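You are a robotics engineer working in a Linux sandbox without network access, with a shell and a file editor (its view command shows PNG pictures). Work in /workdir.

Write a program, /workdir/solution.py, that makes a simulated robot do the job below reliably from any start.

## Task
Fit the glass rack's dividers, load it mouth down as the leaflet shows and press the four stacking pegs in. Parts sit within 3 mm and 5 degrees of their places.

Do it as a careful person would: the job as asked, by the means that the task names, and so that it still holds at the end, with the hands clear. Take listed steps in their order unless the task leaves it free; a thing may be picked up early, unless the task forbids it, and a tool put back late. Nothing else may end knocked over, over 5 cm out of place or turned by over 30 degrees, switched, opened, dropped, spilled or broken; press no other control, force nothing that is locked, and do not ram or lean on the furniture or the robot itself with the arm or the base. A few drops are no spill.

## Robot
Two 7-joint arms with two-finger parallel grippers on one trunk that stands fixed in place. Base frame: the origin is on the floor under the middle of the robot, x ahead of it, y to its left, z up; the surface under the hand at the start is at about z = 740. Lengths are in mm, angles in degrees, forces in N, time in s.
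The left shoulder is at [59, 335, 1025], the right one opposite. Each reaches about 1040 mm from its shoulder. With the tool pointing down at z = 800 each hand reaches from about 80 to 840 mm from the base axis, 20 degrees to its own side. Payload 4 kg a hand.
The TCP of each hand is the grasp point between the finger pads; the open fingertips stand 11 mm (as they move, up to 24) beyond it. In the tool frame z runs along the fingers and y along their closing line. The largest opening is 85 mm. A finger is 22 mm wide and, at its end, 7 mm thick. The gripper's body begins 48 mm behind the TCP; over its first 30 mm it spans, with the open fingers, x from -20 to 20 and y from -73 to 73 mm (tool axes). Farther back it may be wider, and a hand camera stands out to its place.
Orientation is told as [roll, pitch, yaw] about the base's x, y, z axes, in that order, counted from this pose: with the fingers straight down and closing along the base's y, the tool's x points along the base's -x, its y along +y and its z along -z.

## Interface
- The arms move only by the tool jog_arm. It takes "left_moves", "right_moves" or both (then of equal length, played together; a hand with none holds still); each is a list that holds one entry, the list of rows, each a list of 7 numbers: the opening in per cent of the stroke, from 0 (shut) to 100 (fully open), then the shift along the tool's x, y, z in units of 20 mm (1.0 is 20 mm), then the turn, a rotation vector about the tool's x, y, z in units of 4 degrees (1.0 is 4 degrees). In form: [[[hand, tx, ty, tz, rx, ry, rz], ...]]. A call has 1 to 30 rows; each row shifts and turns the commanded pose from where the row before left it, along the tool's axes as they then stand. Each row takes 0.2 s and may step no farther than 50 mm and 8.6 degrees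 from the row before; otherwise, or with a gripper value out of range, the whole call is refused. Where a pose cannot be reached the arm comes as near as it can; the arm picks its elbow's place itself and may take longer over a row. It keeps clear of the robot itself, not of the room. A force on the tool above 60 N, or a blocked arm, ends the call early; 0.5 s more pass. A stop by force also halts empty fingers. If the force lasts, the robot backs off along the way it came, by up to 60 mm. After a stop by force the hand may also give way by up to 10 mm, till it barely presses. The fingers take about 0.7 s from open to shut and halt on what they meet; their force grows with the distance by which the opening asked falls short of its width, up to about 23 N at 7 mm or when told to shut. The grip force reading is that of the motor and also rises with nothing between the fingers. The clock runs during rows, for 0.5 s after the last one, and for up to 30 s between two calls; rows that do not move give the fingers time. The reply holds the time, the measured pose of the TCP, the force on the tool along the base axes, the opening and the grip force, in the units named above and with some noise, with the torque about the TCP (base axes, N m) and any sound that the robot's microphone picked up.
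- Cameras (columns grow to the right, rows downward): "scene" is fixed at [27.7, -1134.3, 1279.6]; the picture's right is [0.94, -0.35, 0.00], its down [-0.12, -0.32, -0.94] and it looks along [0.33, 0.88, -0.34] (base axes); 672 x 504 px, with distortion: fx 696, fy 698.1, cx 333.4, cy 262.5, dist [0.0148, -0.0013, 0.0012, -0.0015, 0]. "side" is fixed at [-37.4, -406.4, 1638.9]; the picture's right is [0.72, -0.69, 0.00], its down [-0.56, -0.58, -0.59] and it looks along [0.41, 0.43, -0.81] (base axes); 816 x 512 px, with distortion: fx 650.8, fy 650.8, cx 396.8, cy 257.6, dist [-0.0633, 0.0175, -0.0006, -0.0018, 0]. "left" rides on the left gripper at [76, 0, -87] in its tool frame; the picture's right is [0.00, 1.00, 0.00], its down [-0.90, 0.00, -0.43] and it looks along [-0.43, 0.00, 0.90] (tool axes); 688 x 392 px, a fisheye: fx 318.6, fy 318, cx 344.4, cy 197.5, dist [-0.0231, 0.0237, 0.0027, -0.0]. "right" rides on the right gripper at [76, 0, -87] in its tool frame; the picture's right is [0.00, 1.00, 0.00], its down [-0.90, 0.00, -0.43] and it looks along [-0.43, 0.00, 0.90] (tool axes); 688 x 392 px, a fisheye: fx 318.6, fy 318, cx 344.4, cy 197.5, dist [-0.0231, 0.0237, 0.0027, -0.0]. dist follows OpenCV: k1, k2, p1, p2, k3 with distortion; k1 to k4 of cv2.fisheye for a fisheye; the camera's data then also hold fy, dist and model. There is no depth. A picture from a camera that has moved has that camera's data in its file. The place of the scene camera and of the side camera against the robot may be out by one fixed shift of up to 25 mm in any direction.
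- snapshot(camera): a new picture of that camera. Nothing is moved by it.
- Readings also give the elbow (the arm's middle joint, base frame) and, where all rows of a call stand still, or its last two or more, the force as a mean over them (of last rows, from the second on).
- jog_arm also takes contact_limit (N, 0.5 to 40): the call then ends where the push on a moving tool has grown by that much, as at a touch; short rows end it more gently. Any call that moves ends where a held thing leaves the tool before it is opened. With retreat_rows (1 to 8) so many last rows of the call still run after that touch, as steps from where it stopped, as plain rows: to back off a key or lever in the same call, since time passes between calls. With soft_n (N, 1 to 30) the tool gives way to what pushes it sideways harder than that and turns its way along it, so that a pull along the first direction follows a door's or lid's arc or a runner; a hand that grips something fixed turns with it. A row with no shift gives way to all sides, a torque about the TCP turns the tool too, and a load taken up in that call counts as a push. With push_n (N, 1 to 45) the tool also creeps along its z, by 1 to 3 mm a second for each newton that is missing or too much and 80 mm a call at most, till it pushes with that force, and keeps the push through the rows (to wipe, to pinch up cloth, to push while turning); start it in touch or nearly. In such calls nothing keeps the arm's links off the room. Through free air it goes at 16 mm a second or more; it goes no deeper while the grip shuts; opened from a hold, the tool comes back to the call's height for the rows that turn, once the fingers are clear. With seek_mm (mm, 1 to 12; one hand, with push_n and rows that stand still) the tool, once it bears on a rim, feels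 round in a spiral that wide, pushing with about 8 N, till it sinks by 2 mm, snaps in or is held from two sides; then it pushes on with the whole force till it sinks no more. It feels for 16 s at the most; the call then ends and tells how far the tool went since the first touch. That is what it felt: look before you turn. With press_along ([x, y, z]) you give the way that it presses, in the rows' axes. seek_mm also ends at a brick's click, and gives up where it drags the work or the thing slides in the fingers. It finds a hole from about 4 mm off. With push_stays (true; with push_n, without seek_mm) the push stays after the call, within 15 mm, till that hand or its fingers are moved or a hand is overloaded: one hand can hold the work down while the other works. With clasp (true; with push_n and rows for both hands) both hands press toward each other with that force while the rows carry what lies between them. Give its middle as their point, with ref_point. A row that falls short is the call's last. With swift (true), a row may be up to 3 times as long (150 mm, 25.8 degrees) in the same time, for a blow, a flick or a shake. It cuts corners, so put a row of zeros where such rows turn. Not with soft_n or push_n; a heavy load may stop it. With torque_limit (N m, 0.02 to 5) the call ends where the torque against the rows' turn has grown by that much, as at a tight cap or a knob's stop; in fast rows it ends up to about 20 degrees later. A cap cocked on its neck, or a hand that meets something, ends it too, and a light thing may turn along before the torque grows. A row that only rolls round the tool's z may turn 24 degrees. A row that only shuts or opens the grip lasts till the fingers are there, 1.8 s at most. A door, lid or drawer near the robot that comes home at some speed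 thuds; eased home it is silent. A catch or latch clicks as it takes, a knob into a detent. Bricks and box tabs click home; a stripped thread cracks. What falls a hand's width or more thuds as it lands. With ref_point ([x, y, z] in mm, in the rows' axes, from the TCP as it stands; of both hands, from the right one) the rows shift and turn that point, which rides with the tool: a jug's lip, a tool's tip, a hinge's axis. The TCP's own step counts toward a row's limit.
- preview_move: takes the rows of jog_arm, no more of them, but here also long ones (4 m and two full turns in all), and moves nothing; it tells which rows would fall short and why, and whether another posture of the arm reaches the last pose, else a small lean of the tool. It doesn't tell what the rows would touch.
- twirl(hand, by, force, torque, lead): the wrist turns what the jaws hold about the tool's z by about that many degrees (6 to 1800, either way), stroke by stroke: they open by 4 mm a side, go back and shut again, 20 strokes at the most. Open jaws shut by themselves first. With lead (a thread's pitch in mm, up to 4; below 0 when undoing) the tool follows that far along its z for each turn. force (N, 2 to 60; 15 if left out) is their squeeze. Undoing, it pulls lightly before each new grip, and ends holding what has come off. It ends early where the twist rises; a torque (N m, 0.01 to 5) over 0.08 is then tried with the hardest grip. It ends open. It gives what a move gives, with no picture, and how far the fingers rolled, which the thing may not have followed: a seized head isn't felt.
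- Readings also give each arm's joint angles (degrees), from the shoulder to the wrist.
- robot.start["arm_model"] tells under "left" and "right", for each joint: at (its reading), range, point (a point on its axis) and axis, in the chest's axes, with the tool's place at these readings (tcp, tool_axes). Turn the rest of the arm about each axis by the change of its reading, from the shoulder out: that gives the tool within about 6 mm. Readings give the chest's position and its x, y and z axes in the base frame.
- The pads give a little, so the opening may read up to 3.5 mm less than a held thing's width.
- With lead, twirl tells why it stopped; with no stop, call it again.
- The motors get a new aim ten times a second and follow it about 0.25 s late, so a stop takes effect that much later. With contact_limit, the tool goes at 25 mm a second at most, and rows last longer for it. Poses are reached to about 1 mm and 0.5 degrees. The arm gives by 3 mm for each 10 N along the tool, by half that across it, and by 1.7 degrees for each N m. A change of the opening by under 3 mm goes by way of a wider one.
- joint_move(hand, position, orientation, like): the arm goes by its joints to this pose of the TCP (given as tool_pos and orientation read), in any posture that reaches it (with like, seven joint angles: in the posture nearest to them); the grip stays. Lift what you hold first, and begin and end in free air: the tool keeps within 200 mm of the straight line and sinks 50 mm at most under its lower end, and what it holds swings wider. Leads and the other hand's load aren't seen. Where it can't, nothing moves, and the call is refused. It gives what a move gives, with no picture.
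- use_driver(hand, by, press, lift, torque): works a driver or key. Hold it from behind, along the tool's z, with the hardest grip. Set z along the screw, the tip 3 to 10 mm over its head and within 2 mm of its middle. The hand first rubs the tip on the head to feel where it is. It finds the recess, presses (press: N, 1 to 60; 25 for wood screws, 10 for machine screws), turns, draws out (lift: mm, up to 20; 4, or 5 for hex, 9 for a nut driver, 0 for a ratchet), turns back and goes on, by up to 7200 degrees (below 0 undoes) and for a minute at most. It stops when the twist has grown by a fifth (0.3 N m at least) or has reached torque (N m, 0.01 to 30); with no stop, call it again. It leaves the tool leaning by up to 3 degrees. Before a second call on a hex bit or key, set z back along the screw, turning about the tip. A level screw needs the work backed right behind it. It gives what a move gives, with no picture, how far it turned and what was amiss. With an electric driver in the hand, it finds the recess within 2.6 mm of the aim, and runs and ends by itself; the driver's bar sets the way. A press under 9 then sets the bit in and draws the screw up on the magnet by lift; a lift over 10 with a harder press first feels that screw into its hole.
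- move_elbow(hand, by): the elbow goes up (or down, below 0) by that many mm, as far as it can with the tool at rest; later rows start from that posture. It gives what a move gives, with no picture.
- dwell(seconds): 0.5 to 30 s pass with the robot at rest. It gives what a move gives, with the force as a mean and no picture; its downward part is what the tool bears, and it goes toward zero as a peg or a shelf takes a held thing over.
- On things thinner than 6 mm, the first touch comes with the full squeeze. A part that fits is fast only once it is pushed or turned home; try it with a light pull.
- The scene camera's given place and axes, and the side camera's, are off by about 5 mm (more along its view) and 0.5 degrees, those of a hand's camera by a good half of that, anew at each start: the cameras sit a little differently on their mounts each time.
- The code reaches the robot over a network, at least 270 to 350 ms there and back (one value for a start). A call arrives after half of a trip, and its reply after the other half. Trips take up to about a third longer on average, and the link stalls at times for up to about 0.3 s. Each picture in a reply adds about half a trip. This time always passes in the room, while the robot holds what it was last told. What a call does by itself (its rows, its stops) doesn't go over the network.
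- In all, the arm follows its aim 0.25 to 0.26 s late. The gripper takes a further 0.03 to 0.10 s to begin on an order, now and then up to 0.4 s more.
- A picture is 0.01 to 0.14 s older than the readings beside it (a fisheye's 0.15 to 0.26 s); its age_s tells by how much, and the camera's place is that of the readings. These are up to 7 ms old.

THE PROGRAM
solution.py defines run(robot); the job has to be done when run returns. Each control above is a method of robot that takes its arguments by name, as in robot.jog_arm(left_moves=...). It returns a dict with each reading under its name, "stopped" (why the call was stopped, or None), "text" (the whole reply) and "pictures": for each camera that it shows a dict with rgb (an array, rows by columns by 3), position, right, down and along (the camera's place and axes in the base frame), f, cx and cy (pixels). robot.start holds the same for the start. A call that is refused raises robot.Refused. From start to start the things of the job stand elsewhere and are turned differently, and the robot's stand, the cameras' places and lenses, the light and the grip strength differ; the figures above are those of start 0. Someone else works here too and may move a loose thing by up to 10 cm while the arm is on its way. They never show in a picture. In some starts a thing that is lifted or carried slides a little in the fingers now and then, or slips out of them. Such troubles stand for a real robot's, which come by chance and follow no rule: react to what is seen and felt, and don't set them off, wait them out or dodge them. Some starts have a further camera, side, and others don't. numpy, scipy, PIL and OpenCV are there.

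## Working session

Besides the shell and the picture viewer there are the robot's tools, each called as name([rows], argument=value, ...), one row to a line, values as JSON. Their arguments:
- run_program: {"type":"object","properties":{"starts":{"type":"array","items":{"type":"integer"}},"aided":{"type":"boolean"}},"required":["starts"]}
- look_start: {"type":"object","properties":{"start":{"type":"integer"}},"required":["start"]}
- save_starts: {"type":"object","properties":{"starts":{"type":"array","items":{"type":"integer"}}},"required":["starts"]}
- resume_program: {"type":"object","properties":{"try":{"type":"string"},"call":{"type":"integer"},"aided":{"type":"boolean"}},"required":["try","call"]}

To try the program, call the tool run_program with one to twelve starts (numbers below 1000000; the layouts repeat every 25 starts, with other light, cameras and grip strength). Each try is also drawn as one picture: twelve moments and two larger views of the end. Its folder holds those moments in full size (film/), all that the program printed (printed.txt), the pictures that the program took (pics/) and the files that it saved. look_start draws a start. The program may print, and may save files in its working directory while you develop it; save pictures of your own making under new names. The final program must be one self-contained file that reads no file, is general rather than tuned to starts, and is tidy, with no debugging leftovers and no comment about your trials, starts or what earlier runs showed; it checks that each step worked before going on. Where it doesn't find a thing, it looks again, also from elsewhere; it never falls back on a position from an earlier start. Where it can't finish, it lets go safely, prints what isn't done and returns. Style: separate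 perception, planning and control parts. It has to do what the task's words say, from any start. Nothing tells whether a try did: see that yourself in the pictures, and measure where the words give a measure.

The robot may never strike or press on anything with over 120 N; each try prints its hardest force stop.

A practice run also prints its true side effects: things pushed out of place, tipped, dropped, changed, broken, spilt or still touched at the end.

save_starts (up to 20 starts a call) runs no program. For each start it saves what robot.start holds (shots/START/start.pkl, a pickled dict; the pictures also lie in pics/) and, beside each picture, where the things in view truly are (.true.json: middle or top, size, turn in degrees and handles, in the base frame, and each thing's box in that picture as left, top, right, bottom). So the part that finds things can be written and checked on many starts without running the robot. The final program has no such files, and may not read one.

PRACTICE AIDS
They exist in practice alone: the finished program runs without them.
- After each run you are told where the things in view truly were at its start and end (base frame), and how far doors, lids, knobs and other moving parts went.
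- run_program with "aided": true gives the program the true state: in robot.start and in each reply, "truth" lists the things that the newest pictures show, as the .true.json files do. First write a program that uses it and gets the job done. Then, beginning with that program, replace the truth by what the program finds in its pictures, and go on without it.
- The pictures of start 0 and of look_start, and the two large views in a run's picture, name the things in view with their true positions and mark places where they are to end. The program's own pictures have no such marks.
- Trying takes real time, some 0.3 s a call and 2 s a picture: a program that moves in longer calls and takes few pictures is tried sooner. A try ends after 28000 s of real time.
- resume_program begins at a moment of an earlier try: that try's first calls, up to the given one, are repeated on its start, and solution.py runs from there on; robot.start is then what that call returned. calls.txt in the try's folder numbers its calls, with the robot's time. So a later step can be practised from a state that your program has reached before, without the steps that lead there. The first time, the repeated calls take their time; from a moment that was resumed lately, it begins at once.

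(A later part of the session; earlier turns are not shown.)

```bash
cd /workdir; cat dev/debug.py dev/drops.py dev/ev.sh dev/sub.py; cat dev/load.py
```

```text
# ---- development only
import pickle as _pk, time as _tm, traceback as _tb
np.set_printoptions(suppress=True,precision=1,linewidth=250)
_lf=open('log.txt','w')
def log(*a): print(*a,file=_lf,flush=True)
_n=[0]; _calls=[0]; _job=[None]
def _ps(P): return '%s ax%s yaw%.1f'%(P.p,(P.R[:,2]*100).round().astype(int),P.yaw)
def _look2(self):
    pic=self.robot.snapshot(camera=self.side)["pictures"][self.side]
    _n[0]+=1; _calls[0]+=1
    v=self.view(pic); v.name='v%03d'%_n[0]
    meta={k:x for k,x in self.readings.items() if k not in('pictures','text')}; meta.update(side=self.side,mount=self.mount,other_mount=self.other.mount,cast=v.cast)
    J=_job[0]; sc=J.scene; T=lambda P: None if P is None else (P.p,P.R)
    meta['scene']=dict(rack=T(sc.rack),leaflet=T(sc.leaflet and sc.leaflet.pose),places=[(p.kind,T(p.pose),T(p.filled)) for p in sc.places],loose=[(p.kind,T(p.pose)) for p in sc.loose],fittings=[(T(b.pose),b.half) for b in sc.fittings],trays=[T(t) for t in sc.trays],load=J.load and (J.load.arm.side,J.load.kind,T(J.load.in_hand)))
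    p=dict(pic); p['rgb']=cv2.imencode('.png',pic['rgb'][...,::-1])[1].tobytes()
    _pk.dump((p,meta),open(v.name+'.pkl','wb'))
    log('     look',v.name,self.side,self.pose.p,'call',_calls[0])
    return v
Arm.look=_look2
_jog=Arm._jog
def _jog2(self,poses,**o):
    _jog(self,poses,**o); r=self.readings; _calls[0]+=1
    extra={k:x for k,x in r.items() if not k.startswith(('left','right','chest')) and k not in('text','time','pictures','truth','stopped') and not k.startswith('stopped in')}
    log('     #%d %s t%.1f n%d'%(_calls[0],self.side[0],r['time'],len(poses)),self.pose.p,'e',self.pose.p-poses[-1].p,hand_angles(self.side,self.pose.R).round(),'F',self.force,'w',self.opening,'TW%s'%np.round(self.read('joint angles')) if self.twisted else '',{k:v for k,v in o.items() if k!='press_along'} or '',(r['stopped'] or '')[:110],extra or '')
Arm._jog=_jog2
def _wrap(owner,name,show):
    f=getattr(owner,name) if owner else globals()[name]
    def g(*a,**k):
        t=_tm.process_time()
        try: r=f(*a,**k)
        except Setback as e:
            if not getattr(e,'told',0): e.told=1; log('!! SETBACK in',name,':',e)
            raise
        s=show(r,*a,**k)
        if s: log(s,'(%.1fs)'%(_tm.process_time()-t))
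        return r
    if owner: setattr(owner,name,g)
    else: globals()[name]=g
_init=Job.__init__
def _init2(self,robot): _job[0]=self; _init(self,robot)
Job.__init__=_init2
def _cp(r,*a): _calls[0]+=1; return None if r else '  preview NO '+a[0].side+' '+_pv[0]
_pv=['']
_wrap(Arm,'can_pass',_cp)
def _ut(r,s,p): _calls[0]+=1; return '!! untwist %s -> %s %s'%(s.side,s.pose.p,np.round(s.read('joint angles')))
_wrap(Arm,'untwist',_ut)
_wrap(Planner,'route',lambda r,s,side,a,b,*x,**k:None if r else '!! no route %s %s %s -> %s %s'%(side,a.p,hand_angles(side,a.R),b.p,hand_angles(side,b.R)))
_loose=lambda sc:' | '.join('%s %s t%.0f f%.2f'%(p.kind,p.middle,p.tilt,p.fit) for p in sc.loose)
_wrap(Job,'calibrate',lambda r,s,arm,**k:'CAL %s %d %s rack %s'%(arm.side,len(r),arm.mount.round(2).tolist(),_ps(s.scene.rack)))
_wrap(Job,'survey',lambda r,s:'SURVEY leaflet %s\n  %s'%(_ps(s.scene.leaflet.pose),_loose(s.scene)))
_wrap(Job,'choose_fetch',lambda r,s,k,t:(lambda r,so:('RELAY ' if so else '')+'PLAN %s %s at %s tilt %.0f cost %.1f skew %d open %.0f tool %s %s end %s %s'%(r.side,k,r.part.middle,r.part.tilt,r.cost,r.skew,r.opening,r.tool.p,hand_angles(r.side,r.tool.R),r.end and r.end.p,r.end and hand_angles(r.side,r.end.R)))(*r))
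_wrap(Job,'fetch',lambda r,s,k,t:'HELD %s w %.1f in hand %s'%(k,s.load.arm.opening,_ps(s.load.in_hand)))
_wrap(Job,'sight',lambda r,s,**k:'  slid %.1f'%r)
_wrap(None,'fit_held',lambda r,*a:'  INHAND %s %s fit %.2f'%(r.kind,_ps(r.pose),r.fit))
_wrap(None,'fit_rack',lambda r,*a,**k:'  rack %s %.2f share %.2f'%(r[0].p[:2],r[0].yaw,r[1]))
_wrap(Scene,'measure',lambda r,s,v,place:'MEASURE %s %s err %s fit %.2f d %s'%(r.kind,place.pose.p[:2],np.array(place.error(r)),r.fit,r.middle-Part(r.kind,place.pose).middle))
_wrap(None,'find_tumbled',lambda r,*a:'!! TUMBLED %s %s ax%s x%s fit %.2f'%(r.kind,r.middle,(r.axis*100).round(),(r.pose.R[:,0]*100).round(),r.fit))
_wrap(None,'stray_spot',lambda r,v,k,*a:'  stray %s %s'%(k,r))
_wrap(Scene,'examine',lambda r,s,v,k,c:'!! EXAMINED '+' | '.join('%s t%.0f f%.2f'%(p.middle,p.tilt,p.fit) for p in s.loose if p.kind==k))
_wrap(Planner,'handovers',lambda r,s,side,k,ih,h:'!! HANDOVERS %d %s'%(len(r),r and (hand_angles(side,(r[0][0]@ih.inverse()).R),hand_angles([e for e in SIDES if e!=side][0],(r[0][0]@r[0][1]).R),r[0][1].p)))
_re=Scene.recheck
def _re2(self,views,centre,reach):
    b={id(p):(p,p.middle) for p in self.loose}; t=_tm.process_time(); _re(self,views,centre,reach)
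    log('  recheck',' '.join('%s%s:%.2f'%(p.kind[0],p.middle-b[id(p)][1],p.fit) for p in self.loose if id(p) in b and (p.middle!=b[id(p)][1]).any()),'(%.1fs)'%(_tm.process_time()-t))
    for p,m in b.values():
        if p not in self.loose: log('!! LOST',p.kind,m)
    for p in self.loose:
        if id(p) not in b: log('!! FOUND',p.kind,p.middle,'tilt %.0f fit %.2f'%(p.tilt,p.fit))
Scene.recheck=_re2
for _k in ('fill_next','put_in','put_down','hand_over','final_check','look_at','post_lookout','search','push_home','closer_look'): _wrap(Job,_k,lambda *a,**k:None)
_run=run
def run(robot):
    pm=robot.preview_move
    def pv(**k):
        r=pm(**k); _pv[0]=r['text'][:300].replace('\n',' '); return r
    robot.preview_move=pv
    try: _run(robot)
    except Exception:
        log(_tb.format_exc()); raise
    log('END',sum(bool(p.filled) for p in _job[0].scene.places))

# ---- development only: forced drops
_DROP_KINDS,_DROP_P,_ROWS,_STOP_AFTER=DIVIDERS,0.8,(5,12),4
_armed=[None]; _rng=[None]; _dropped=set()
_tu=Job.take_up
def _tu2(self,arm,kind,pose,awkward):
    _tu(self,arm,kind,pose,awkward)
    if _rng[0] is None: _rng[0]=np.random.default_rng(int(abs(self.scene.rack.p[0]*1e4)))
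    n=sum(bool(p.filled) for p in self.scene.places)
    if kind in _DROP_KINDS and n not in _dropped and not awkward:
        _dropped.add(n)
        if _rng[0].random()<_DROP_P: _armed[0]=(arm,int(_rng[0].integers(*_ROWS)))
Job.take_up=_tu2
_j3=Arm._jog
def _jog3(self,poses,**o):
    if not (_armed[0] and _armed[0][0] is self and len(poses)>_armed[0][1] and not o): return _j3(self,poses,**o)
    k=_armed[0][1]; _armed[0]=None; poses=poses[:k+2]; rows=self._rows(poses)
    for r in rows[k-1:]: r[0]=min(100,(self.opening+9)/0.85)
    self._note(self.robot.jog_arm(**{f"{self.side}_moves":[rows]})); _calls[0]+=1
    self.aim=poses[-1]; self.asked=0; log('!! FORCED DROP row',k,poses[k-1].p)
    _j3(self,[raised(self.aim,10),raised(self.aim,20)]*1)
    self.readings['stopped']='the held thing left the tool'
Arm._jog=_jog3
_fn=Job.fill_next
class _Done(Exception): pass
def _fn2(self):
    if sum(bool(p.filled) for p in self.scene.places)>=_STOP_AFTER: raise _Done
    return _fn(self)
Job.fill_next=_fn2
_do=Job.do
def _do2(self):
    try: _do(self)
    except _Done: pass
Job.do=_do2
#!/bin/bash
# ev.sh run [starts...] : the notable events of each start
r=$1; shift
for s in ${@:-$(ls -d /workdir/runs/${r}_start* | sed 's/.*start//' | sort -n)}; do echo "== $s"; grep -nE '^!!|preview NO|RELAY|^END|Traceback|Error|thud' /workdir/runs/${r}_start$s/log.txt | sed 's/ ([0-9.]*s)//' | cut -c1-${W:-170} | awk '{k=$0; sub(/^[0-9]*:/,"",k); if(k!=p) print; p=k}' | head -${N:-14}; done
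def sub(f,*pairs):
    f='/workdir/'+(f if '/' in f else 'src/'+f); s=open(f).read()
    for a,b in pairs:
        assert a in s,(f,a)
        s=s.replace(a,b)
    open(f,'w').write(s)
def between(f,a,b,new):
    f='/workdir/'+(f if '/' in f else 'src/'+f); s=open(f).read(); i=s.index(a); j=s.index(b,i) if b else len(s)
    open(f,'w').write(s[:i]+new+s[j:])
import glob,pickle,sys,os,time,json
for _f in sorted(glob.glob('/workdir/src/*.py')): exec(compile(open(_f).read(),_f,'exec'))
np.set_printoptions(suppress=True,linewidth=170,precision=2)
Z6=np.zeros(9)
def rp(r,side): return Pose(np.array(r[side+'_tool_pos'],float),Rotation.from_euler('xyz',r[side+'_orientation'],degrees=True).as_matrix()@TOOL_DOWN)
CAL=pickle.load(open('/workdir/dev/cal007.pkl','rb'))
def v7(s,i): return lv(f'/workdir/runs/007_start{s}/v{i:03d}.pkl',mount=CAL[s,'left' if 2<=i<=10 else 'right'])
def lv(f,side='left',mount=None,w=None):
    pic,r=pickle.load(open(f,'rb'))
    if isinstance(pic['rgb'],bytes):
        pic['rgb']=cv2.imdecode(np.frombuffer(pic['rgb'],np.uint8),1)[...,::-1]; side=r['side']
        if mount is None: mount=r['mount']
    if mount is None: mount=Z6
    mount=np.r_[mount,np.zeros(9-len(mount))]; T=rp(r,side).shifted(mount[6:]); w=r.get(side+'_grip_width',85) if w is None else w
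    v=None
    if 'other_mount' in r:
        A=Arm(None,side,r); B=Arm(None,'left' if side=='right' else 'right',r); A.other=B; A.mount=mount; B.mount=r['other_mount']; v=A.view(pic)
    v=v or View(pic,[T.apply(p) for p in finger_parts(w)],mount); v.tool=T; v.r=r; return v
def sv(s):
    d=pickle.load(open(f'/workdir/shots/{s}/start.pkl','rb')); return [View(d['pictures'][c],[rp(d,c).apply(p) for p in finger_parts(85)],Z6) for c in ('left','right')]
def draw(v,pts=(),sc=2,mask=False,cols=((0,0,255),(0,255,0),(255,0,255),(255,255,0),(0,255,255)),px=()):
    im=v.rgb[...,::-1].copy()
    if mask: im[v.clear<.5]=im[v.clear<.5]//2+np.array([100,0,0],np.uint8)
    im=cv2.resize(im,None,fx=sc,fy=sc,interpolation=cv2.INTER_CUBIC if sc>1 else cv2.INTER_AREA)
    for k,P in enumerate([v.project(np.asarray(P)) for P in pts if len(P)]+list(px)):
        for u in P.reshape(-1,2):
            if np.abs(u).max()<5000: cv2.circle(im,tuple(np.round(((u+.5)*sc-.5)*8).astype(int).tolist()),7,cols[k%len(cols)],-1,cv2.LINE_AA,3)
    return im
def tile(ims,cols,out='/tmp/m.png'):
    h=max(i.shape[0] for i in ims); w=max(i.shape[1] for i in ims)
    ims=[np.pad(i,((0,h-i.shape[0]),(0,w-i.shape[1]),(0,0))) for i in ims]
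    while len(ims)%cols: ims.append(np.zeros_like(ims[0]))
    cv2.imwrite(out,np.vstack([np.hstack(ims[i:i+cols]) for i in range(0,len(ims),cols)]))

def pe(v,part):
    p,t,o,rim,vis=part_edges(part,v.pose.p); return p[vis]
def crop(v,im,sc,P,m=25):
    u=v.project(np.asarray(P).reshape(-1,3)); a=np.maximum(u.min(0)-m,0); b=u.max(0)+m
    return im[int(a[1]*sc):int(b[1]*sc),int(a[0]*sc):int(b[0]*sc)]

_casts={}
def rv(run,i,**k):
    v=lv(f'/workdir/runs/{run}/v{i:03d}.pkl',**k)
    if 'cast' in v.r: v.cast=v.r['cast']; return v
    if run not in _casts:
        V=[lv(f'/workdir/runs/{run}/v{j:03d}.pkl') for j in range(1,25) if os.path.exists(f'/workdir/runs/{run}/v{j:03d}.pkl')]
        _casts[run]={s:np.median([w.cast for w in V if w.r['side']==s],axis=0) for s in SIDES}
    v.cast=_casts[run][v.r['side']]; return v
def scene_of(v):
    d=v.r['scene']; T=lambda t: None if t is None else Pose(*t); sc=Scene()
    sc.rack=T(d['rack']); sc.leaflet=d['leaflet'] and Leaflet(T(d['leaflet']))
    sc.places=[Place(k,T(a),T(b)) for k,a,b in d['places']]; sc.loose=[Part(k,T(a)) for k,a in d['loose']]
    sc.fittings=[Block(T(a),h) for a,h in d.get('fittings',[])]; sc.trays=[T(t) for t in d.get('trays',[])]
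    sc.load=d['load'] and (d['load'][0],d['load'][1],T(d['load'][2])); return sc
def ov(v,sc=1,scene=None):
    S=scene or scene_of(v); P=[pe(v,p) for p in S.things()]
    return draw(v,[np.vstack(P)[::2] if P else []],sc=sc)
def survey_views(run,idx=range(3,19)):
    v24=rv(run,24); mts={v24.r['side']:v24.r['mount'],('left' if v24.r['side']=='right' else 'right'):v24.r['other_mount']}
    return [rv(run,i,mount=mts[rv(run,i).r['side']]) for i in idx], scene_of(rv(run,19))
def ortho(v,frame,half,sc=2):
    a,b=np.meshgrid(np.arange(-half[0],half[0],1/sc),np.arange(-half[1],half[1],1/sc))
    return v.sample(v.rgb,v.project(frame.apply(np.stack([a,b,0*a],-1))))[...,::-1].copy()
```

```bash
cd /workdir; sed -n 150,192p src/50_plan.py; cat src/60_arm.py
```

```text
    def whim(self):
        """A random cost that makes plans differ after setbacks."""
        return self.daring * self.random.random()

    def spare(self, side, tool):
        """How far a pose is from the nearest of the arm's limits, in mm or thirds of a degree; the elbow may swing."""
        (upper, fore, hand), sign = self.bones[side], SIDES[side]
        arm = backed(tool, hand).p - self.shoulder[side]
        length = np.linalg.norm(arm)
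        stretch = min(upper + fore - 8 - length, 0.4 * (length - 270))
        if stretch < 0:
            return stretch
        along, ahead = arm / length, (upper ** 2 - fore ** 2 + length ** 2) / (2 * length)
        up = unit(EZ - along[2] * along)
        swings = np.cos(ELBOW_SWINGS) * up + sign * np.sin(ELBOW_SWINGS) * np.cross(up, along)
        forearm = unit(arm - ahead * along - np.sqrt(upper ** 2 - ahead ** 2) * swings) @ tool.R
        bend = np.degrees(np.arccos(forearm[:, 2]))
        yaw = sign * hand_angles(side, tool.R)[2]
        roll = yaw + wrap(sign * np.degrees(np.arctan2(-forearm[:, 1], -forearm[:, 0])) - yaw)
        lift = np.degrees(np.arcsin(along[2]) + np.arccos(ahead / upper))
        wrist = np.minimum.reduce([112 - bend, 0.5 * (bend - 8), roll - 3, 357 - roll]).max()
        return min(stretch, 3 * min(wrist, 92 - lift, yaw + 42, 305 - yaw))

    def strain(self, side, *tools):
        """0 where the arm reaches all these poses at ease, more near its limits, infinite beyond them."""
        spare = min(self.spare(side, tool) for tool in tools)
        return np.inf if spare < 0 else max(0.0, 0.4 * (36 - spare))

    @staticmethod
    def room(tools, opening, obstacles, floor=TABLE + TRAY_RIM):
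        """The hand's least clearance in these poses; its fingertips may go down to the floor."""
        balls = hand_balls(round(opening))
        lowest = np.where(balls[:, 2] > -15, floor, TABLE + TRAY_RIM + 4) + balls[:, 3]
        least = 10.0
        for tool in tools:
            points = tool.apply(balls[:, :3])
            if (points[:, 2] < lowest).any():
                return -1.0
            for group in (balls[:, 2] > -60, balls[:, 2] <= -60):
                least = clearance(obstacles, points[group], balls[group, 3], least)
            if least < 0:
                break


# ======================================================================================
# Control
# ======================================================================================

ARM_SPRING = 1.2  # N for each mm that a pressing hand stays behind its aim
PEG_PUSH = 20.0
ELBOW_OUT = [-40, 20, -60, 95, 20, 70, 140]
EASY_JOINTS = np.array([[-115, 5, -150, 0, -80, 0, -180], [110, 126, 35, 145, 120, 117, 180]])


class Setback(Exception):
    """A step did not work out; the job takes stock and tries again."""


class Arm:
    """One arm: moves its hand along straight lines, works its fingers and takes its pictures."""

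    def __init__(self, robot, side, readings):
        self.robot, self.side, self.readings = robot, side, readings
        self.mount = np.zeros(9)
        self.aim = self.pose
        self.asked = self.opening
        self.casts = []
        self.other = None

    def read(self, name):
        return self.readings[f"{self.side}_{name}"]

    @property
    def pose(self):
        angles = Rotation.from_euler("xyz", self.read("orientation"), degrees=True)
        return Pose(self.read("tool_pos") + self.mount[6:], angles.as_matrix() @ TOOL_DOWN)

    @property
    def opening(self):
        return float(self.read("grip_width"))

    @property
    def force(self):
        return np.array(self.read("ft_force"), float)

    @property
    def pressing(self):
        return np.linalg.norm(self.force) > 3

    @property
    def stopped(self):
        return self.readings.get("stopped") or ""

    @property
    def heard(self):
        return str(self.readings.get("heard") or "")

    @property
    def twisted(self):
        """Whether the arm has got into a posture from which its joints soon come to their ends."""
        joints = np.array(self.read("joint angles"))
        return bool(np.any((joints < EASY_JOINTS[0]) | (joints > EASY_JOINTS[1])))

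    def set_mount(self, mount):
        self.aim = self.aim.shifted(mount[6:] - self.mount[6:])
        self.mount = mount

    def _rows(self, poses):
        hand = float(np.clip(100 * self.asked / STROKE, 0, 100))
        return [[hand, *(a.local(b.p) / 20).tolist(), *(to_rotvec(a.R.T @ b.R) / 4).tolist()]
                for a, b in zip([self.aim, *poses], poses)]

    def _note(self, reply):
        self.readings.clear()
        self.readings.update(reply)

    def _jog(self, poses, **options):
        self._note(self.robot.jog_arm(**{f"{self.side}_moves": [self._rows(poses)]}, **options))
        self.aim = poses[-1]
        if self.stopped or "push_n" in options or not (self.pressing or self.pose.near(self.aim, 6, 1.5)):
            self.aim = self.pose
        elif not self.pressing:
            shift, rotation = self.pose.p - self.aim.p, to_rotvec(self.aim.R.T @ self.pose.R)
            self.aim = Pose(self.aim.p + 0.4 * shift, self.aim.R @ from_rotvec(0.4 * rotation))

    def can_pass(self, waypoints):
        """Asks the robot whether the arm would reach all along this way."""
        poses = path_through(self.side, [self.aim, *waypoints], 400.0, 75.0)
        poses = [b for a, b in zip([None, *poses], poses) if a is not b]
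        try:
            reply = self.robot.preview_move(**{f"{self.side}_moves": [self._rows(poses[:30])]})
        except self.robot.Refused:
            return True
        return "fall short" not in reply["text"]

    def move(self, *waypoints, step=40.0, **options):
        """Goes through the waypoints; tells whether the hand got there without a stop."""
        kept = [self.aim]
        for pose in waypoints[:-1]:
            if not pose.near(kept[-1], 2, 1):
                kept.append(pose)
        poses = path_through(self.side, kept + [waypoints[-1]], step)
        poses += poses[-1:] * (1 if len(poses) < 6 or options else 3)
        for first in range(0, len(poses), 30):
            self._jog(poses[first:first + 30], **options)
            goal = poses[first:first + 30][-1]
            if not (self.stopped or options or self.pose.near(goal, 6, 3)) and self.pose.near(goal, 20, 6):
                self._jog([goal] * 2)
            if self.stopped or not self.pose.near(goal, 6, 3):
                return False
        return True

    def untwist(self, point):
        """Goes by the joints to a point, with the tool pointing down and the elbow up and out."""
        with suppress(self.robot.Refused):
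            self._note(self.robot.joint_move(hand=self.side, position=(point - self.mount[6:]).tolist(),
                                             orientation=[0, 0, 0], like=ELBOW_OUT))
            self.aim = self.pose

    def nudge(self, goal, **options):
        """Moves by the difference between the goal and the hand's measured pose."""
        pose = self.pose
        return self.move(Pose(self.aim.p + goal.p - pose.p, goal.R @ pose.R.T @ self.aim.R), **options)

    def settle(self, goal, within=0.5, tries=3):
        """Trims the hand's pose by small moves until it is within so many mm of the goal, sideways."""
        for _ in range(tries):
            shift, rotation = goal.p - self.pose.p, to_rotvec(self.pose.R.T @ goal.R)
            if np.linalg.norm(shift[:2]) < within and abs(shift[2]) < 1.5 and np.linalg.norm(rotation) < 0.5:
                break
            if not self.nudge(goal):
                break

    def feel_to(self, goal, limit, slack):
        """Goes slowly to the goal or to a touch; gives the mm still to go. A touch over slack mm early is tried again."""
        way = unit(goal.p - self.pose.p)
        left = (goal.p - self.pose.p) @ way
        for _ in range(4):
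            self.nudge(goal, step=5.0, contact_limit=limit)
            before, left = left, (goal.p - self.pose.p) @ way
            if left < slack or before - left < 1.5 or "left the tool" in self.stopped:
                break
        return float(left)

    def press(self, force, most):
        """Presses straight down until the force is reached or the hand has sunk by most mm, then eases off; gives what was heard."""
        start, sounds = self.pose.p[2], ""
        for _ in range(3):
            missing, left = force - self.force[2], most - (start - self.pose.p[2])
            if missing < 3 or left < 0.5:
                break
            self.move(raised(self.aim, -missing / ARM_SPRING - min(left, 8)), step=5.0, contact_limit=float(missing))
            sounds += self.heard
            if self.stopped:
                break
        self.ease()
        return sounds

    def ease(self):
        """Takes the push off whatever the hand presses on."""
        if self.pressing:
            self.move(self.pose, step=10.0)

    def seek(self, force, width):
        """Presses down and feels round for a hole; gives what was heard."""
        self._jog([self.aim] * 3, push_n=force, seek_mm=width, press_along=(-EZ @ self.aim.R).tolist())
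        return self.heard

    def grip(self, opening):
        self.asked = opening
        self._jog([self.aim] * 2)

    def draw_back(self, by):
        """Opens the fingers a little and draws the hand back along them."""
        self.grip(min(self.opening + 14, STROKE))
        self.move(backed(self.aim, by), step=20.0)

    def block(self, tool=None):
        """Boxes round the hand and its camera, for the other hand to keep clear of."""
        tool = tool or self.pose
        return [Block.spanning(tool, (-60, 85), (-85, 85), (-380, 35)),
                Block.spanning(tool, (0, 120), (-45, 45), (-140, -65))]

    def view(self, picture):
        solids = [arm.pose.apply(part) for arm in (self, self.other) for part in finger_parts(arm.opening)]
        ball = np.vstack([np.eye(3), -np.eye(3), unit(box_corners(*[(-1, 1)] * 3))]) * 1.15
        solids += [self.other.pose.apply(b[:3] + b[3] * ball) for b in body_balls()]
        view = View(picture, solids, self.mount)
        self.casts.append(view.cast)
        view.cast = np.median(self.casts, axis=0)
        return view

    def look(self):
        return self.view(self.robot.snapshot(camera=self.side)["pictures"][self.side])
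```

```bash
cd /workdir; cat src/30_parts.py
```

```text
# ---- Dividers, glasses and pegs

def round_edges(kind, bases, axes, eye, count):
    """The edges of a round part in many poses, as seen from the eye.

    Gives points, tangents, the way out, whether each lies on the outline and whether it can be seen.
    """
    outline = np.array(OUTLINE[kind])
    axes = np.broadcast_to(axes, bases.shape)[:, None]
    to_eye = eye - bases[:, None]
    eye_h = np.sum(to_eye * axes, axis=2, keepdims=True)
    eye_r = np.maximum(np.linalg.norm(to_eye - eye_h * axes, axis=2, keepdims=True), 1e-6)
    front = (to_eye - eye_h * axes) / eye_r
    side = np.cross(axes, front)
    faces = [(0.0, -1.0)] + [unit([dh, -dr]) for dh, dr in np.diff(outline, axis=0)] + [(0.0, 1.0)]
    pieces = []

    def add(h, r, cos, sin, tangent, out, on_outline, seen):
        shape = np.broadcast_shapes(np.shape(h), cos.shape, eye_h.shape)[:2]
        share = (PIN - h) / np.maximum(eye_h - h, 1e-6)
        crossing = np.hypot(r * cos + share * (eye_r - r * cos), r * sin * (1 - share))
        behind_head = (kind == "peg") & (h < PIN) & (eye_h > PIN) & (crossing < outline[:, 1].max() + 0.7)
        vectors = bases[:, None] + h * axes + r * (cos * front + sin * side), tangent, out
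        pieces.append([np.broadcast_to(v, (*shape, 3)) for v in vectors]
                      + [np.broadcast_to(flag, (*shape, 1))[..., 0] for flag in (on_outline, seen & ~behind_head)])

    for k, (h, r) in enumerate(outline):
        if r < outline[:, 1].max() and k + 1 < len(outline) and outline[k + 1, 0] == h:
            continue
        cos, sin = circle(max(12, round(count * r / 25))).T[:2, None, :, None]
        below, above = (n[0] * (eye_r * cos - r) + n[1] * (eye_h - h) > 0 for n in faces[k:k + 2])
        normal = np.add(faces[k], faces[k + 1])
        add(h, r, cos, sin, cos * side - sin * front, normal[0] * (cos * front + sin * side) + normal[1] * axes,
            below ^ above, below | above if k == len(outline) - 1 and kind in GLASSES else below ^ above)
    for (h0, r0), (h1, r1) in zip(outline, outline[1:]):
        if h1 - h0 > 8:
            slope = (r1 - r0) / (h1 - h0)
            h = np.linspace(h0 + 2, h1 - 2, max(3, round(count * (h1 - h0) / 160)))[None, :, None]
            graze = (r0 + slope * (eye_h - h0)) / eye_r
            cos = np.clip(graze, -1, 1)
            for sin in (np.sqrt(1 - cos * cos), -np.sqrt(1 - cos * cos)):
                out = cos * front + sin * side
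                add(h, r0 + slope * (h - h0), cos, sin, axes + slope * out, out, True, np.abs(graze) < 0.97)
    return [np.concatenate(column, axis=1) for column in zip(*pieces)]


def divider_edges(kind, pose, eye):
    """Like round_edges, for one divider. The corners on its slotted side are chamfered."""
    half = np.array([DIVIDER_HALF, DIVIDER_THICK / 2, DIVIDER_HEIGHT / 2])
    eye = pose.local(eye) - half * EZ
    runs = (np.linspace(-88, 88, 36), np.array([-0.4, 0.0, 0.4] * 3), np.linspace(-22, 22, 12))
    rows = []
    for along, run in enumerate(runs):
        for signs in itertools.product((-1, 1), repeat=2):
            normals = np.delete(np.eye(3), along, axis=0) * np.array(signs)[:, None]
            out = normals.sum(axis=0)
            first, second = normals @ (eye - out * half) > 0
            shown = first != second and (along != 1 or out[2] > 0)
            corner = out * half
            if along == 1 and (out[2] > 0) == (kind == "blue"):
                corner -= DIVIDER_CHAMFER * normals[int(out @ (eye - corner) > 0) ^ int(first)]
            rows += [(corner + s * np.eye(3)[along] + half * EZ, np.eye(3)[along], out, shown) for s in run]
    points, tangents, out, shown = (np.array(column) for column in zip(*rows))
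    return pose.apply(points), tangents @ pose.R.T, out @ pose.R.T, shown, shown


def part_edges(part, eye):
    if part.kind in DIVIDERS:
        return divider_edges(part.kind, part.pose, eye)
    return [a[0] for a in round_edges(part.kind, part.pose.p[None], part.axis, eye, 90 if part.kind == "peg" else 56)]


def part_matches(view, part, reach, obstacles):
    """A part's edge points found in a view: points, pixels, normals; and how many were sought."""
    points, tangents, out, on_outline, seen = part_edges(part, view.pose.p)
    sought = seen & (on_outline | (part.kind == "clear"))
    sought[sought] = view.sees(points[sought], obstacles)
    points = points[sought]
    pixels, normals = view.normals(points, tangents[sought], out[sought])
    if part.kind == "clear":
        offset, found = view.edge_offsets(view.grey, pixels, normals, reach, 0, 2.0)
        doubled = np.column_stack([normals[:, 0] ** 2 - normals[:, 1] ** 2, 2 * normals[:, 0] * normals[:, 1]])
        found &= np.sum(view.sample(view.grain, pixels + offset[:, None] * normals) * doubled, axis=1) > 0.15
    else:
        sure, amount = view.tint(part.kind)
        image, least = (sure, 0.15) if reach > 3 else (amount, 6.0)
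        offset, found = view.edge_offsets(image, pixels, normals, reach, -1, least)
        found &= view.sample(sure, pixels + (offset[:, None] - 1.5) * normals) > 0.3
    return points[found], (pixels + offset[:, None] * normals)[found], normals[found], len(points)


def fit_part(views, part, spread, frame=None, obstacles=(), reaches=(10, 6, 4, 2.5, 2)):
    """Lays a part's edges on those of the views. Its fit becomes the share of them that lie right.

    spread tells how far it may shift (mm) and turn (degrees) from its pose, along and about the frame's axes.
    """
    frame = frame or Pose(part.middle, np.eye(3))
    obstacles = [obstacle for obstacle in obstacles if obstacle.distance(part.middle) < 160]
    stiffness = np.diag(0.6 / np.square(np.maximum(spread, 1e-3)))
    inside, state = frame.inverse() @ part.pose, np.zeros(6)

    def placed():
        return frame @ Pose(state[:3], from_rotvec(state[3:])) @ inside

    for reach in reaches:
        pose = placed()
        matches = [part_matches(view, Part(part.kind, pose), reach, obstacles) for view in views]
        if sum(len(m[0]) for m in matches) < 8:
            return Part(part.kind, pose)
        for _ in range(4):
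            moved, errors, slopes = placed() @ pose.inverse(), [], []
            for view, (points, pixels, normals, _) in zip(views, matches):
                points = moved.apply(points)
                probes = view.project(points + np.vstack([np.zeros(3), 0.1 * frame.R.T])[:, None])
                across = np.sum((probes - pixels) * normals, axis=2)
                pull = (across[1:] - across[0]).T / 0.1
                errors.append(across[0])
                slopes.append(np.hstack([pull, np.radians(np.cross(frame.local(points) - state[:3], pull))]))
            errors, slopes = np.concatenate(errors), np.vstack(slopes)
            weighted = slopes.T / (1 + (errors / (reach / 3.5)) ** 2) / 3
            state = state - np.linalg.solve(weighted @ slopes + stiffness, weighted @ errors + stiffness @ state)
    part = Part(part.kind, placed(), np.sum(np.abs(errors) < 1.0) / max(sum(m[3] for m in matches), 40))
    if part.kind == "clear":
        part.fit *= np.clip((veil_share(views, part, obstacles) - 0.3) / 0.3, 0, 1)
    return part


def veil_share(views, part, obstacles):
    """How much of a clear glass's body shows its tint; faint edges alone are found on a bare table too."""
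    points = part.middle + 0.7 * (part.surface() - part.middle)
    tints = [view.sample(view.tint("clear")[0], view.project(points))[view.sees(points, obstacles)] for view in views]
    return sum(map(np.sum, tints)) / max(sum(map(len, tints)), 10)


def colour_share(views, kind, points):
    """For each row of points, the share of those in view that show the kind's colour (or a glint)."""
    shown = seen = 0
    for view in views:
        pixels = view.project(points)
        clear = view.sample(view.clear, pixels) > 0.99
        glint = view.sample(view.rgb, pixels).min(axis=-1) > 235 if kind == "brass" else 0
        shown = shown + np.sum(np.maximum(view.sample(view.tint(kind)[0], pixels), 0.5 * glint) * clear, axis=-1)
        seen = seen + clear.sum(axis=-1)
    return shown / np.maximum(seen, points.shape[-2] / 2)


def core_points(kind, bases, axes):
    return bases[:, None] + np.linspace(0.35, 0.85, 4)[:, None] * height_of(kind) * axes[:, None]


def grain_along(view, points, tangents):
    """How well the view's edges run along the tangents at these points, from -1 to 1."""
    pixels = view.project(points)
    u, v = np.moveaxis(unit(view.project(points + tangents) - pixels), -1, 0)
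    grain = view.sample(cv2.GaussianBlur(view.grain, (0, 0), 1.6), pixels)
    return grain[..., 0] * (v * v - u * u) - grain[..., 1] * 2 * u * v


def outline_scores(views, kind, bases, axes):
    """How well the edges of the views run along those of a round part, for each of many poses."""
    total, count = np.zeros(len(bases)), np.zeros(len(bases))
    for view in views:
        rows = np.flatnonzero(view.sees(bases + axes * height_of(kind) / 2))
        for chunk in np.array_split(rows, 1 + len(rows) // 4000) if len(rows) else ():
            points, tangents, _, _, seen = round_edges(kind, bases[chunk], axes[chunk], view.pose.p, 18)
            total[chunk] += np.sum(seen * grain_along(view, points, tangents), axis=1)
            count[chunk] += seen.sum(axis=1)
    return total / (count + 25)


def round_guesses(views, kind, middles, axes, most):
    """The likeliest poses of a round part among all pairs of these middles and axes."""
    middles = middles[colour_share(views, kind, middles[:, None]) > 0.45]
    middles, axes = np.repeat(middles, len(axes), axis=0), np.tile(axes, (len(middles), 1))
    bases = middles - axes * height_of(kind) / 2
    if not len(bases):
        return []
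    scores = outline_scores(views, kind, bases, axes)
    scores += 0.5 * (colour_share(views, kind, core_points(kind, bases, axes)) - 0.7)
    guesses = []
    while len(guesses) < most and scores.max() > 0.1:
        best = scores.argmax()
        guesses.append(Pose(bases[best], axes_around(axes[best])))
        scores[(np.linalg.norm(middles - middles[best], axis=1) < 15) & (axes @ axes[best] > 0)] = 0
    return guesses


def divider_guesses(views, kind, floor):
    """Poses of dividers on edge that would explain the long patches of their colour."""
    guesses = []
    for view in views:
        mask = cv2.morphologyEx((view.tint(kind)[0] * view.clear > 0.5).astype(np.uint8), cv2.MORPH_CLOSE,
                                np.ones((5, 5), np.uint8))
        for contour in cv2.findContours(mask, cv2.RETR_EXTERNAL, cv2.CHAIN_APPROX_NONE)[0]:
            if len(contour) < 100:
                continue
            spots = view.on_level(contour[:, 0], TABLE + TRAY + DIVIDER_HEIGHT)
            spots = view.on_level(contour[:, 0], floor(spots.mean(axis=0)) + DIVIDER_HEIGHT)
            along = np.linalg.svd(spots - spots.mean(axis=0), full_matrices=False)[2][0]
            across = np.cross(EZ, along)
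            across *= np.sign(across @ (spots.mean(axis=0) - view.pose.p))
            a, b = np.percentile(spots @ along, (0.5, 99.5))
            if 0.6 < (b - a) / (2 * DIVIDER_HALF) < 1.4:
                far = np.percentile(spots @ across, 80) - DIVIDER_THICK / 2
                for middle in {a + DIVIDER_HALF, b - DIVIDER_HALF}:
                    foot = middle * along + far * across
                    guesses.append(level_pose(*foot[:2], floor(foot), heading(along)))
    return guesses


def level_grid(centre, reach, step, floor, height, taken):
    """Points of a grid at a height over the floor, without those at which something else is known to be."""
    points = box_corners(*(np.arange(c - r, c + r + 0.1, step) for c, r in zip(centre, np.broadcast_to(reach, 2))), (0,))
    points[:, 2] = floor(points) + height
    for obstacle in taken:
        points = points[obstacle.distance(points) > 5]
    return points


def distinct(parts):
    """Keeps the best fitting of all parts that claim the same room."""
    kept = []
    for part in sorted(parts, key=lambda p: -p.fit):
        if all(np.linalg.norm(part.middle - other.middle) > (14 if "peg" in (part.kind, other.kind) else 35)
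               for other in kept):
            kept.append(part)
    return kept


def find_standing(views, kind, centre, reach, floor, taken):
    """The parts of a kind that stand within reach of the centre; floor gives the height under any point."""
    if kind in DIVIDERS:
        guesses, spread = divider_guesses(views, kind, floor), (20, 20, 0.7, 1, 0.3, 5)
    else:
        middles = level_grid(centre, reach, 3.0 if kind == "peg" else 4.0, floor, height_of(kind) / 2, taken)
        guesses, spread = round_guesses(views, kind, middles, EZ[None], 8), (10, 10, 0.5, 0, 0, 0)
    reaches = (5, 3, 2, 2) if kind == "clear" else (8, 5, 4, 2.5, 2)
    return distinct(fit_part(views, Part(kind, pose), spread, Pose(pose.p, pose.R), reaches=reaches) for pose in guesses)


def find_lying(views, kind, centre, reach, floor, taken):
    """The round parts of a kind that lie on their side."""
    middles = level_grid(centre, reach, 3.0 if kind == "peg" else 5.0, floor, radius_of(kind, height_of(kind) / 2), taken)
    guesses = round_guesses(views, kind, middles, circle(24), 6)
    return distinct(fit_part(views, Part(kind, pose), (10, 10, 1, 3, 3, 10), reaches=(8, 5, 4, 2.5, 2)) for pose in guesses)


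def stray_colour(view, kind, obstacles):
    """An image that is up to 1 where a kind's colour shows that nothing known explains, and down to -1 where none does."""
    stray = 2 * view.tint(kind)[0] - 1
    for obstacle in obstacles:
        if isinstance(obstacle, Part):
            behind = view.cover([obstacle.surface()], grow=3) > 0
            stray[behind] = 0 if HUES[obstacle.kind] == HUES[kind] else np.maximum(stray[behind], -0.3)
        elif isinstance(obstacle, Leaflet):
            page = box_corners(np.linspace(-PAGE_HALF, PAGE_HALF, 9), np.linspace(0, PAGE_TOP, 7), (0,))
            stray[view.cover([obstacle.page.apply(page)]) > 0] = 0
    return stray * view.clear


def stray_spot(view, kind, centre, obstacles):
    """Where the biggest unexplained patch of a kind's colour near the centre is; None if there is none."""
    width = 3.0 if kind == "peg" else 10.0 if kind == "clear" else 6.0
    stray = cv2.GaussianBlur(stray_colour(view, kind, obstacles), (0, 0), width)
    _, _, stats, middles = cv2.connectedComponentsWithStats((stray > 0.3).astype(np.uint8))
    spots = view.on_level(middles, TABLE + 30)
    areas = stats[:, cv2.CC_STAT_AREA] * (np.linalg.norm(spots - centre, axis=1) < 260)
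    areas[0] = 0
    return spots[areas.argmax()] if areas.max() > 2 * width ** 2 else None


def skin(kind):
    """Points over a part, from its middle, and for each its normal times its share of the whole skin."""
    if kind in DIVIDERS:
        points = box_corners(np.linspace(-88, 88, 12), (0,), (-20, 0, 20))
        return points, np.tile(EY / len(points), (len(points), 1))
    height = height_of(kind)
    rings = [(circle(7) * radius_of(kind, h) + h * EZ, circle(7) * 2 * radius_of(kind, h) * height / 42)
             for h in (np.arange(6) + 0.5) * height / 6]
    rings += [(circle(4) * 0.65 * radius_of(kind, h) + h * EZ, np.tile(EZ * radius_of(kind, h) ** 2 / 4, (4, 1)))
              for h in (0, height)]
    points, normals = (np.vstack(column) for column in zip(*rings))
    return points - height / 2 * EZ, normals / np.linalg.norm(normals, axis=1).sum()


def tumbled_guesses(views, kind, centre, obstacles):
    """Poses, however turned, in which a part would cover most of the stray colour round the centre, and little else."""
    random, (points, normals) = np.random.default_rng(0), skin(kind)
    strays = [cv2.GaussianBlur(stray_colour(view, kind, obstacles), (0, 0), 2.0) for view in views]

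    def scores(middles, turns):
        spots, faces = (np.einsum("nij,kj->nki", turns.as_matrix(), rows) for rows in (points, normals))
        spots += middles[:, None]
        covered = sum(view.sample(stray, view.project(spots))
                      * np.abs(np.einsum("nki,ni->nk", faces, unit(view.pose.p - middles)))
                      for view, stray in zip(views, strays))
        return covered.sum(axis=1) - 0.05 * np.maximum(TABLE - spots[..., 2].min(axis=1), 0)

    step = 4.0 if kind == "peg" else 8.0
    middles = box_corners(*(c + np.arange(-12, 13) * step for c in centre[:2]), TABLE + np.arange(4.0, 130, step))
    depth = sum(view.sample(cv2.GaussianBlur(stray, (0, 0), step), view.project(middles))
                for view, stray in zip(views, strays))
    middles = np.repeat(middles[np.argsort(-depth)[:300]], 60, axis=0)
    turns = Rotation.random(len(middles), random)
    best, tries = np.argsort(-scores(middles, turns))[:24], 40
    for spread in np.geomspace(12, 1, 12):
        shifts, swings = spread * random.normal(size=(2, len(best) * tries, 3))
        shifts[::tries] = swings[::tries] = 0
        middles = middles[best.repeat(tries)] + shifts * step / 8
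        turns = turns[best.repeat(tries)] * Rotation.from_rotvec(swings * [2, 1, 1], degrees=True)
        merit = scores(middles, turns).reshape(-1, tries)
        best = (merit.argmax(axis=1) + tries * np.arange(len(best)))[np.argsort(-merit.max(axis=1))]
    return [Pose(middles[i] - R[:, 2] * height_of(kind) / 2, R) for i, R in zip(best[:8], turns[best[:8]].as_matrix())]


def find_tumbled(views, kind, centre, obstacles):
    """The part near the centre that has come to rest in whatever pose. The views must be from different sides."""
    def fitted(part):
        return fit_part(views, part, (8, 8, 8, 8, 8, 8), None, obstacles, (8, 5, 4, 2.5, 2, 2))

    def holes_filled(part):
        holes = part.pose.apply(box_corners(DIVIDER_HOLES, (0,), (DIVIDER_HOLE_ROW[kind],)))
        return colour_share(views, kind, holes) - 0.12 * part.axis[2]

    guesses = [Part(kind, pose) for pose in tumbled_guesses(views, kind, centre, obstacles)]
    part = max((fitted(part) for guess in guesses for part in (guess, guess.upended())), key=lambda p: p.fit)
    return fitted(min(part, part.upended(), key=holes_filled)) if kind in DIVIDERS else part


def in_sight(views, part, obstacles):
    """Whether most of a part's outline would show in one of the views."""
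    obstacles = [obstacle for obstacle in obstacles if obstacle.distance(part.middle) < 160]
    for view in views:
        points, _, _, on_outline, seen = part_edges(part, view.pose.p)
        points = points[on_outline & seen]
        if np.linalg.norm(part.middle - view.pose.p) < 480 and view.sees(points, obstacles).mean() > 0.6:
            return True
    return False


def refit(views, part, floor, obstacles):
    """Fits a part at rest anew, near the pose that it was known to have; what is on the floor stays on it."""
    gap = part.surface()[:, 2].min() - floor(part.middle)
    frame = Pose(part.middle, part.pose.R if part.kind in DIVIDERS and part.tilt < 5 else np.eye(3))
    if abs(gap) > 2.5 or 8 < part.tilt < 80:
        spread = (2, 2, 0.5 * len(views), 1.5, 1.5, 2)
    else:
        gap -= DIVIDER_THICK / 2 * abs(part.pose.R[2, 1]) if part.kind in DIVIDERS else 0
        part = Part(part.kind, part.pose.shifted(-gap * EZ))
        spread = (4, 4, 0.4, *((2, 2, 4) if part.tilt >= 5 else (0.7, 0.2, 2) if part.kind in DIVIDERS else (0, 0, 0)))
    fits = [fit_part(views, part, spread, frame, obstacles, (4, 2.5, 2))]
    if fits[0].fit < SURE_FIT:
        fits.append(fit_part(views, part, spread, frame, obstacles, (10, 7, 4, 2.5, 2)))
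    return max(fits, key=lambda p: p.fit)


def fit_held(views, kind, tool, in_hand, obstacles):
    """Finds how a part sits in the fingers; it can have slid along them and swung about their closing line."""
    pads = Pose(tool.apply([0, 0, 10]), tool.R)
    roll = 4 if grip_width(kind, in_hand) == DIVIDER_HEIGHT else 0.4
    best = None
    for x, z, swing in ((0, 0, 0), (0, 7, 0), (6, 3, 0), (-6, 3, 0), (0, 3, 9), (0, 3, -9), (0, 14, 0),
                        (12, 3, 0), (-12, 3, 0), (0, 3, 18), (0, 3, -18)):
        guess = pads @ Pose(np.array([x, 0, z]), turn(EY, swing)) @ pads.inverse() @ tool @ in_hand
        reaches = (4, 3, 2.5, 2) if best is None else (10, 7, 4, 2.5, 2)
        part = fit_part(views, Part(kind, guess), (3, 0.3, 3, roll, 3, 0.4), pads, obstacles, reaches)
        if best is None or part.fit > 1.25 * best.fit + 0.02:
            best = part
        if best.fit > SURE_FIT:
            break
    return Part(kind, tool.inverse() @ best.pose, best.fit)
```

```bash
cd /workdir; W=220 N=40 dev/ev.sh 014 2 | grep -v "no route"
```

```text
== 2
54:!! FORCED DROP row 11 [542.6 171.1 870.1]
56:!! SETBACK in put_in : the blue divider slipped out of the fingers
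66:!! FOUND blue [536.8 209.6 767. ] tilt 1 fit 0.58
105:!! FORCED DROP row 8 [588.3 276.4 870.2]
107:!! SETBACK in put_in : the blue divider slipped out of the fingers
112:!! FOUND blue [591.4 312.9 771.1] tilt 1 fit 0.99
113:!! SETBACK in choose_fetch : no blue divider was found where a hand can take it
115:!! untwist left -> [ 444.2  457.6 1029.8] [-64.  30. -72.  91.  29.  80. 170.]
117:!! untwist right -> [ 445.1 -442.1 1030.3] [-63.  31. -74.  92.  30.  80. 166.]
127:!! TUMBLED blue [590.6 313.2 772. ] ax[ -0.   0. 100.] x[  -1. -100.    0.] fit 0.87
128:!! EXAMINED [590.6 313.1 771.7] t0 f0.90
130:!! SETBACK in choose_fetch : no blue divider was found where a hand can take it
133:!! untwist left -> [ 444.9  458.  1030.3] [-66.  33. -77.  91.  33.  82. 166.]
134:!! untwist right -> [ 445.1 -442.1 1030.3] [-63.  31. -74.  92.  30.  80. 166.]
144:!! TUMBLED blue [589.5 313.  771.3] ax[  5.   0. 100.] x[  1. 100.  -0.] fit 0.85
145:!! EXAMINED [590.2 312.9 771.5] t1 f0.89
147:!! SETBACK in choose_fetch : no blue divider was found where a hand can take it
149:!! untwist left -> [ 445.2  457.7 1030.1] [-66.  37. -83.  91.  37.  85. 161.]
150:!! untwist right -> [ 445.1 -442.1 1030.3] [-63.  31. -74.  92.  30.  80. 166.]
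160:!! TUMBLED blue [590.3 313.2 771.7] ax[  1.   1. 100.] x[  -1. -100.    1.] fit 0.86
161:!! EXAMINED [590.3 313.2 771.6] t1 f0.86
163:!! SETBACK in choose_fetch : no blue divider was found where a hand can take it
166:!! untwist left -> [ 444.6  457.5 1029.4] [-67.  39. -86.  91.  39.  86. 159.]
167:!! untwist right -> [ 445.1 -442.2 1030.3] [-63.  31. -74.  92.  30.  80. 166.]
178:!! TUMBLED blue [715.6 117.9 806.8] ax[-78.  54.  31.] x[ 22.  71. -67.] fit 0.00
179:!! EXAMINED [590.2 313.1 771.6] t1 f0.83
181:!! SETBACK in choose_fetch : no blue divider was found where a hand can take it
184:!! untwist left -> [ 444.9  457.9 1029.9] [-67.  43. -91.  91.  44.  90. 155.]
185:!! untwist right -> [ 445.1 -442.1 1030.3] [-63.  31. -74.  92.  30.  80. 166.]
196:!! TUMBLED blue [590.6 313.3 771.8] ax[  0.   0. 100.] x[  -1. -100.    0.] fit 0.84
197:!! EXAMINED [590.6 313.3 771.7] t0 f0.84
199:!! SETBACK in choose_fetch : no blue divider was found where a hand can take it
202:!! untwist left -> [ 444.7  458.3 1030.3] [-65.  50. -99.  91.  50.  96. 149.]
203:!! untwist right -> [ 445.1 -442.  1030.3] [-63.  30. -73.  92.  29.  80. 167.]
213:!! TUMBLED blue [589.8 313.2 771.5] ax[  4.  -0. 100.] x[  -1. -100.   -0.] fit 0.78
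214:!! EXAMINED [590.4 313.  771.8] t0 f0.87
216:!! SETBACK in choose_fetch : no blue divider was found where a hand can take it
218:!! untwist left -> [ 445.3  458.2 1029.9] [-66.  45. -93.  91.  45.  91. 154.]
219:!! untwist right -> [ 445.1 -442.1 1030.3] [-63.  30. -73.  92.  29.  80. 167.]
230:!! TUMBLED blue [590.6 313.1 771.9] ax[  0.   0. 100.] x[  1. 100.  -0.] fit 0.79
```

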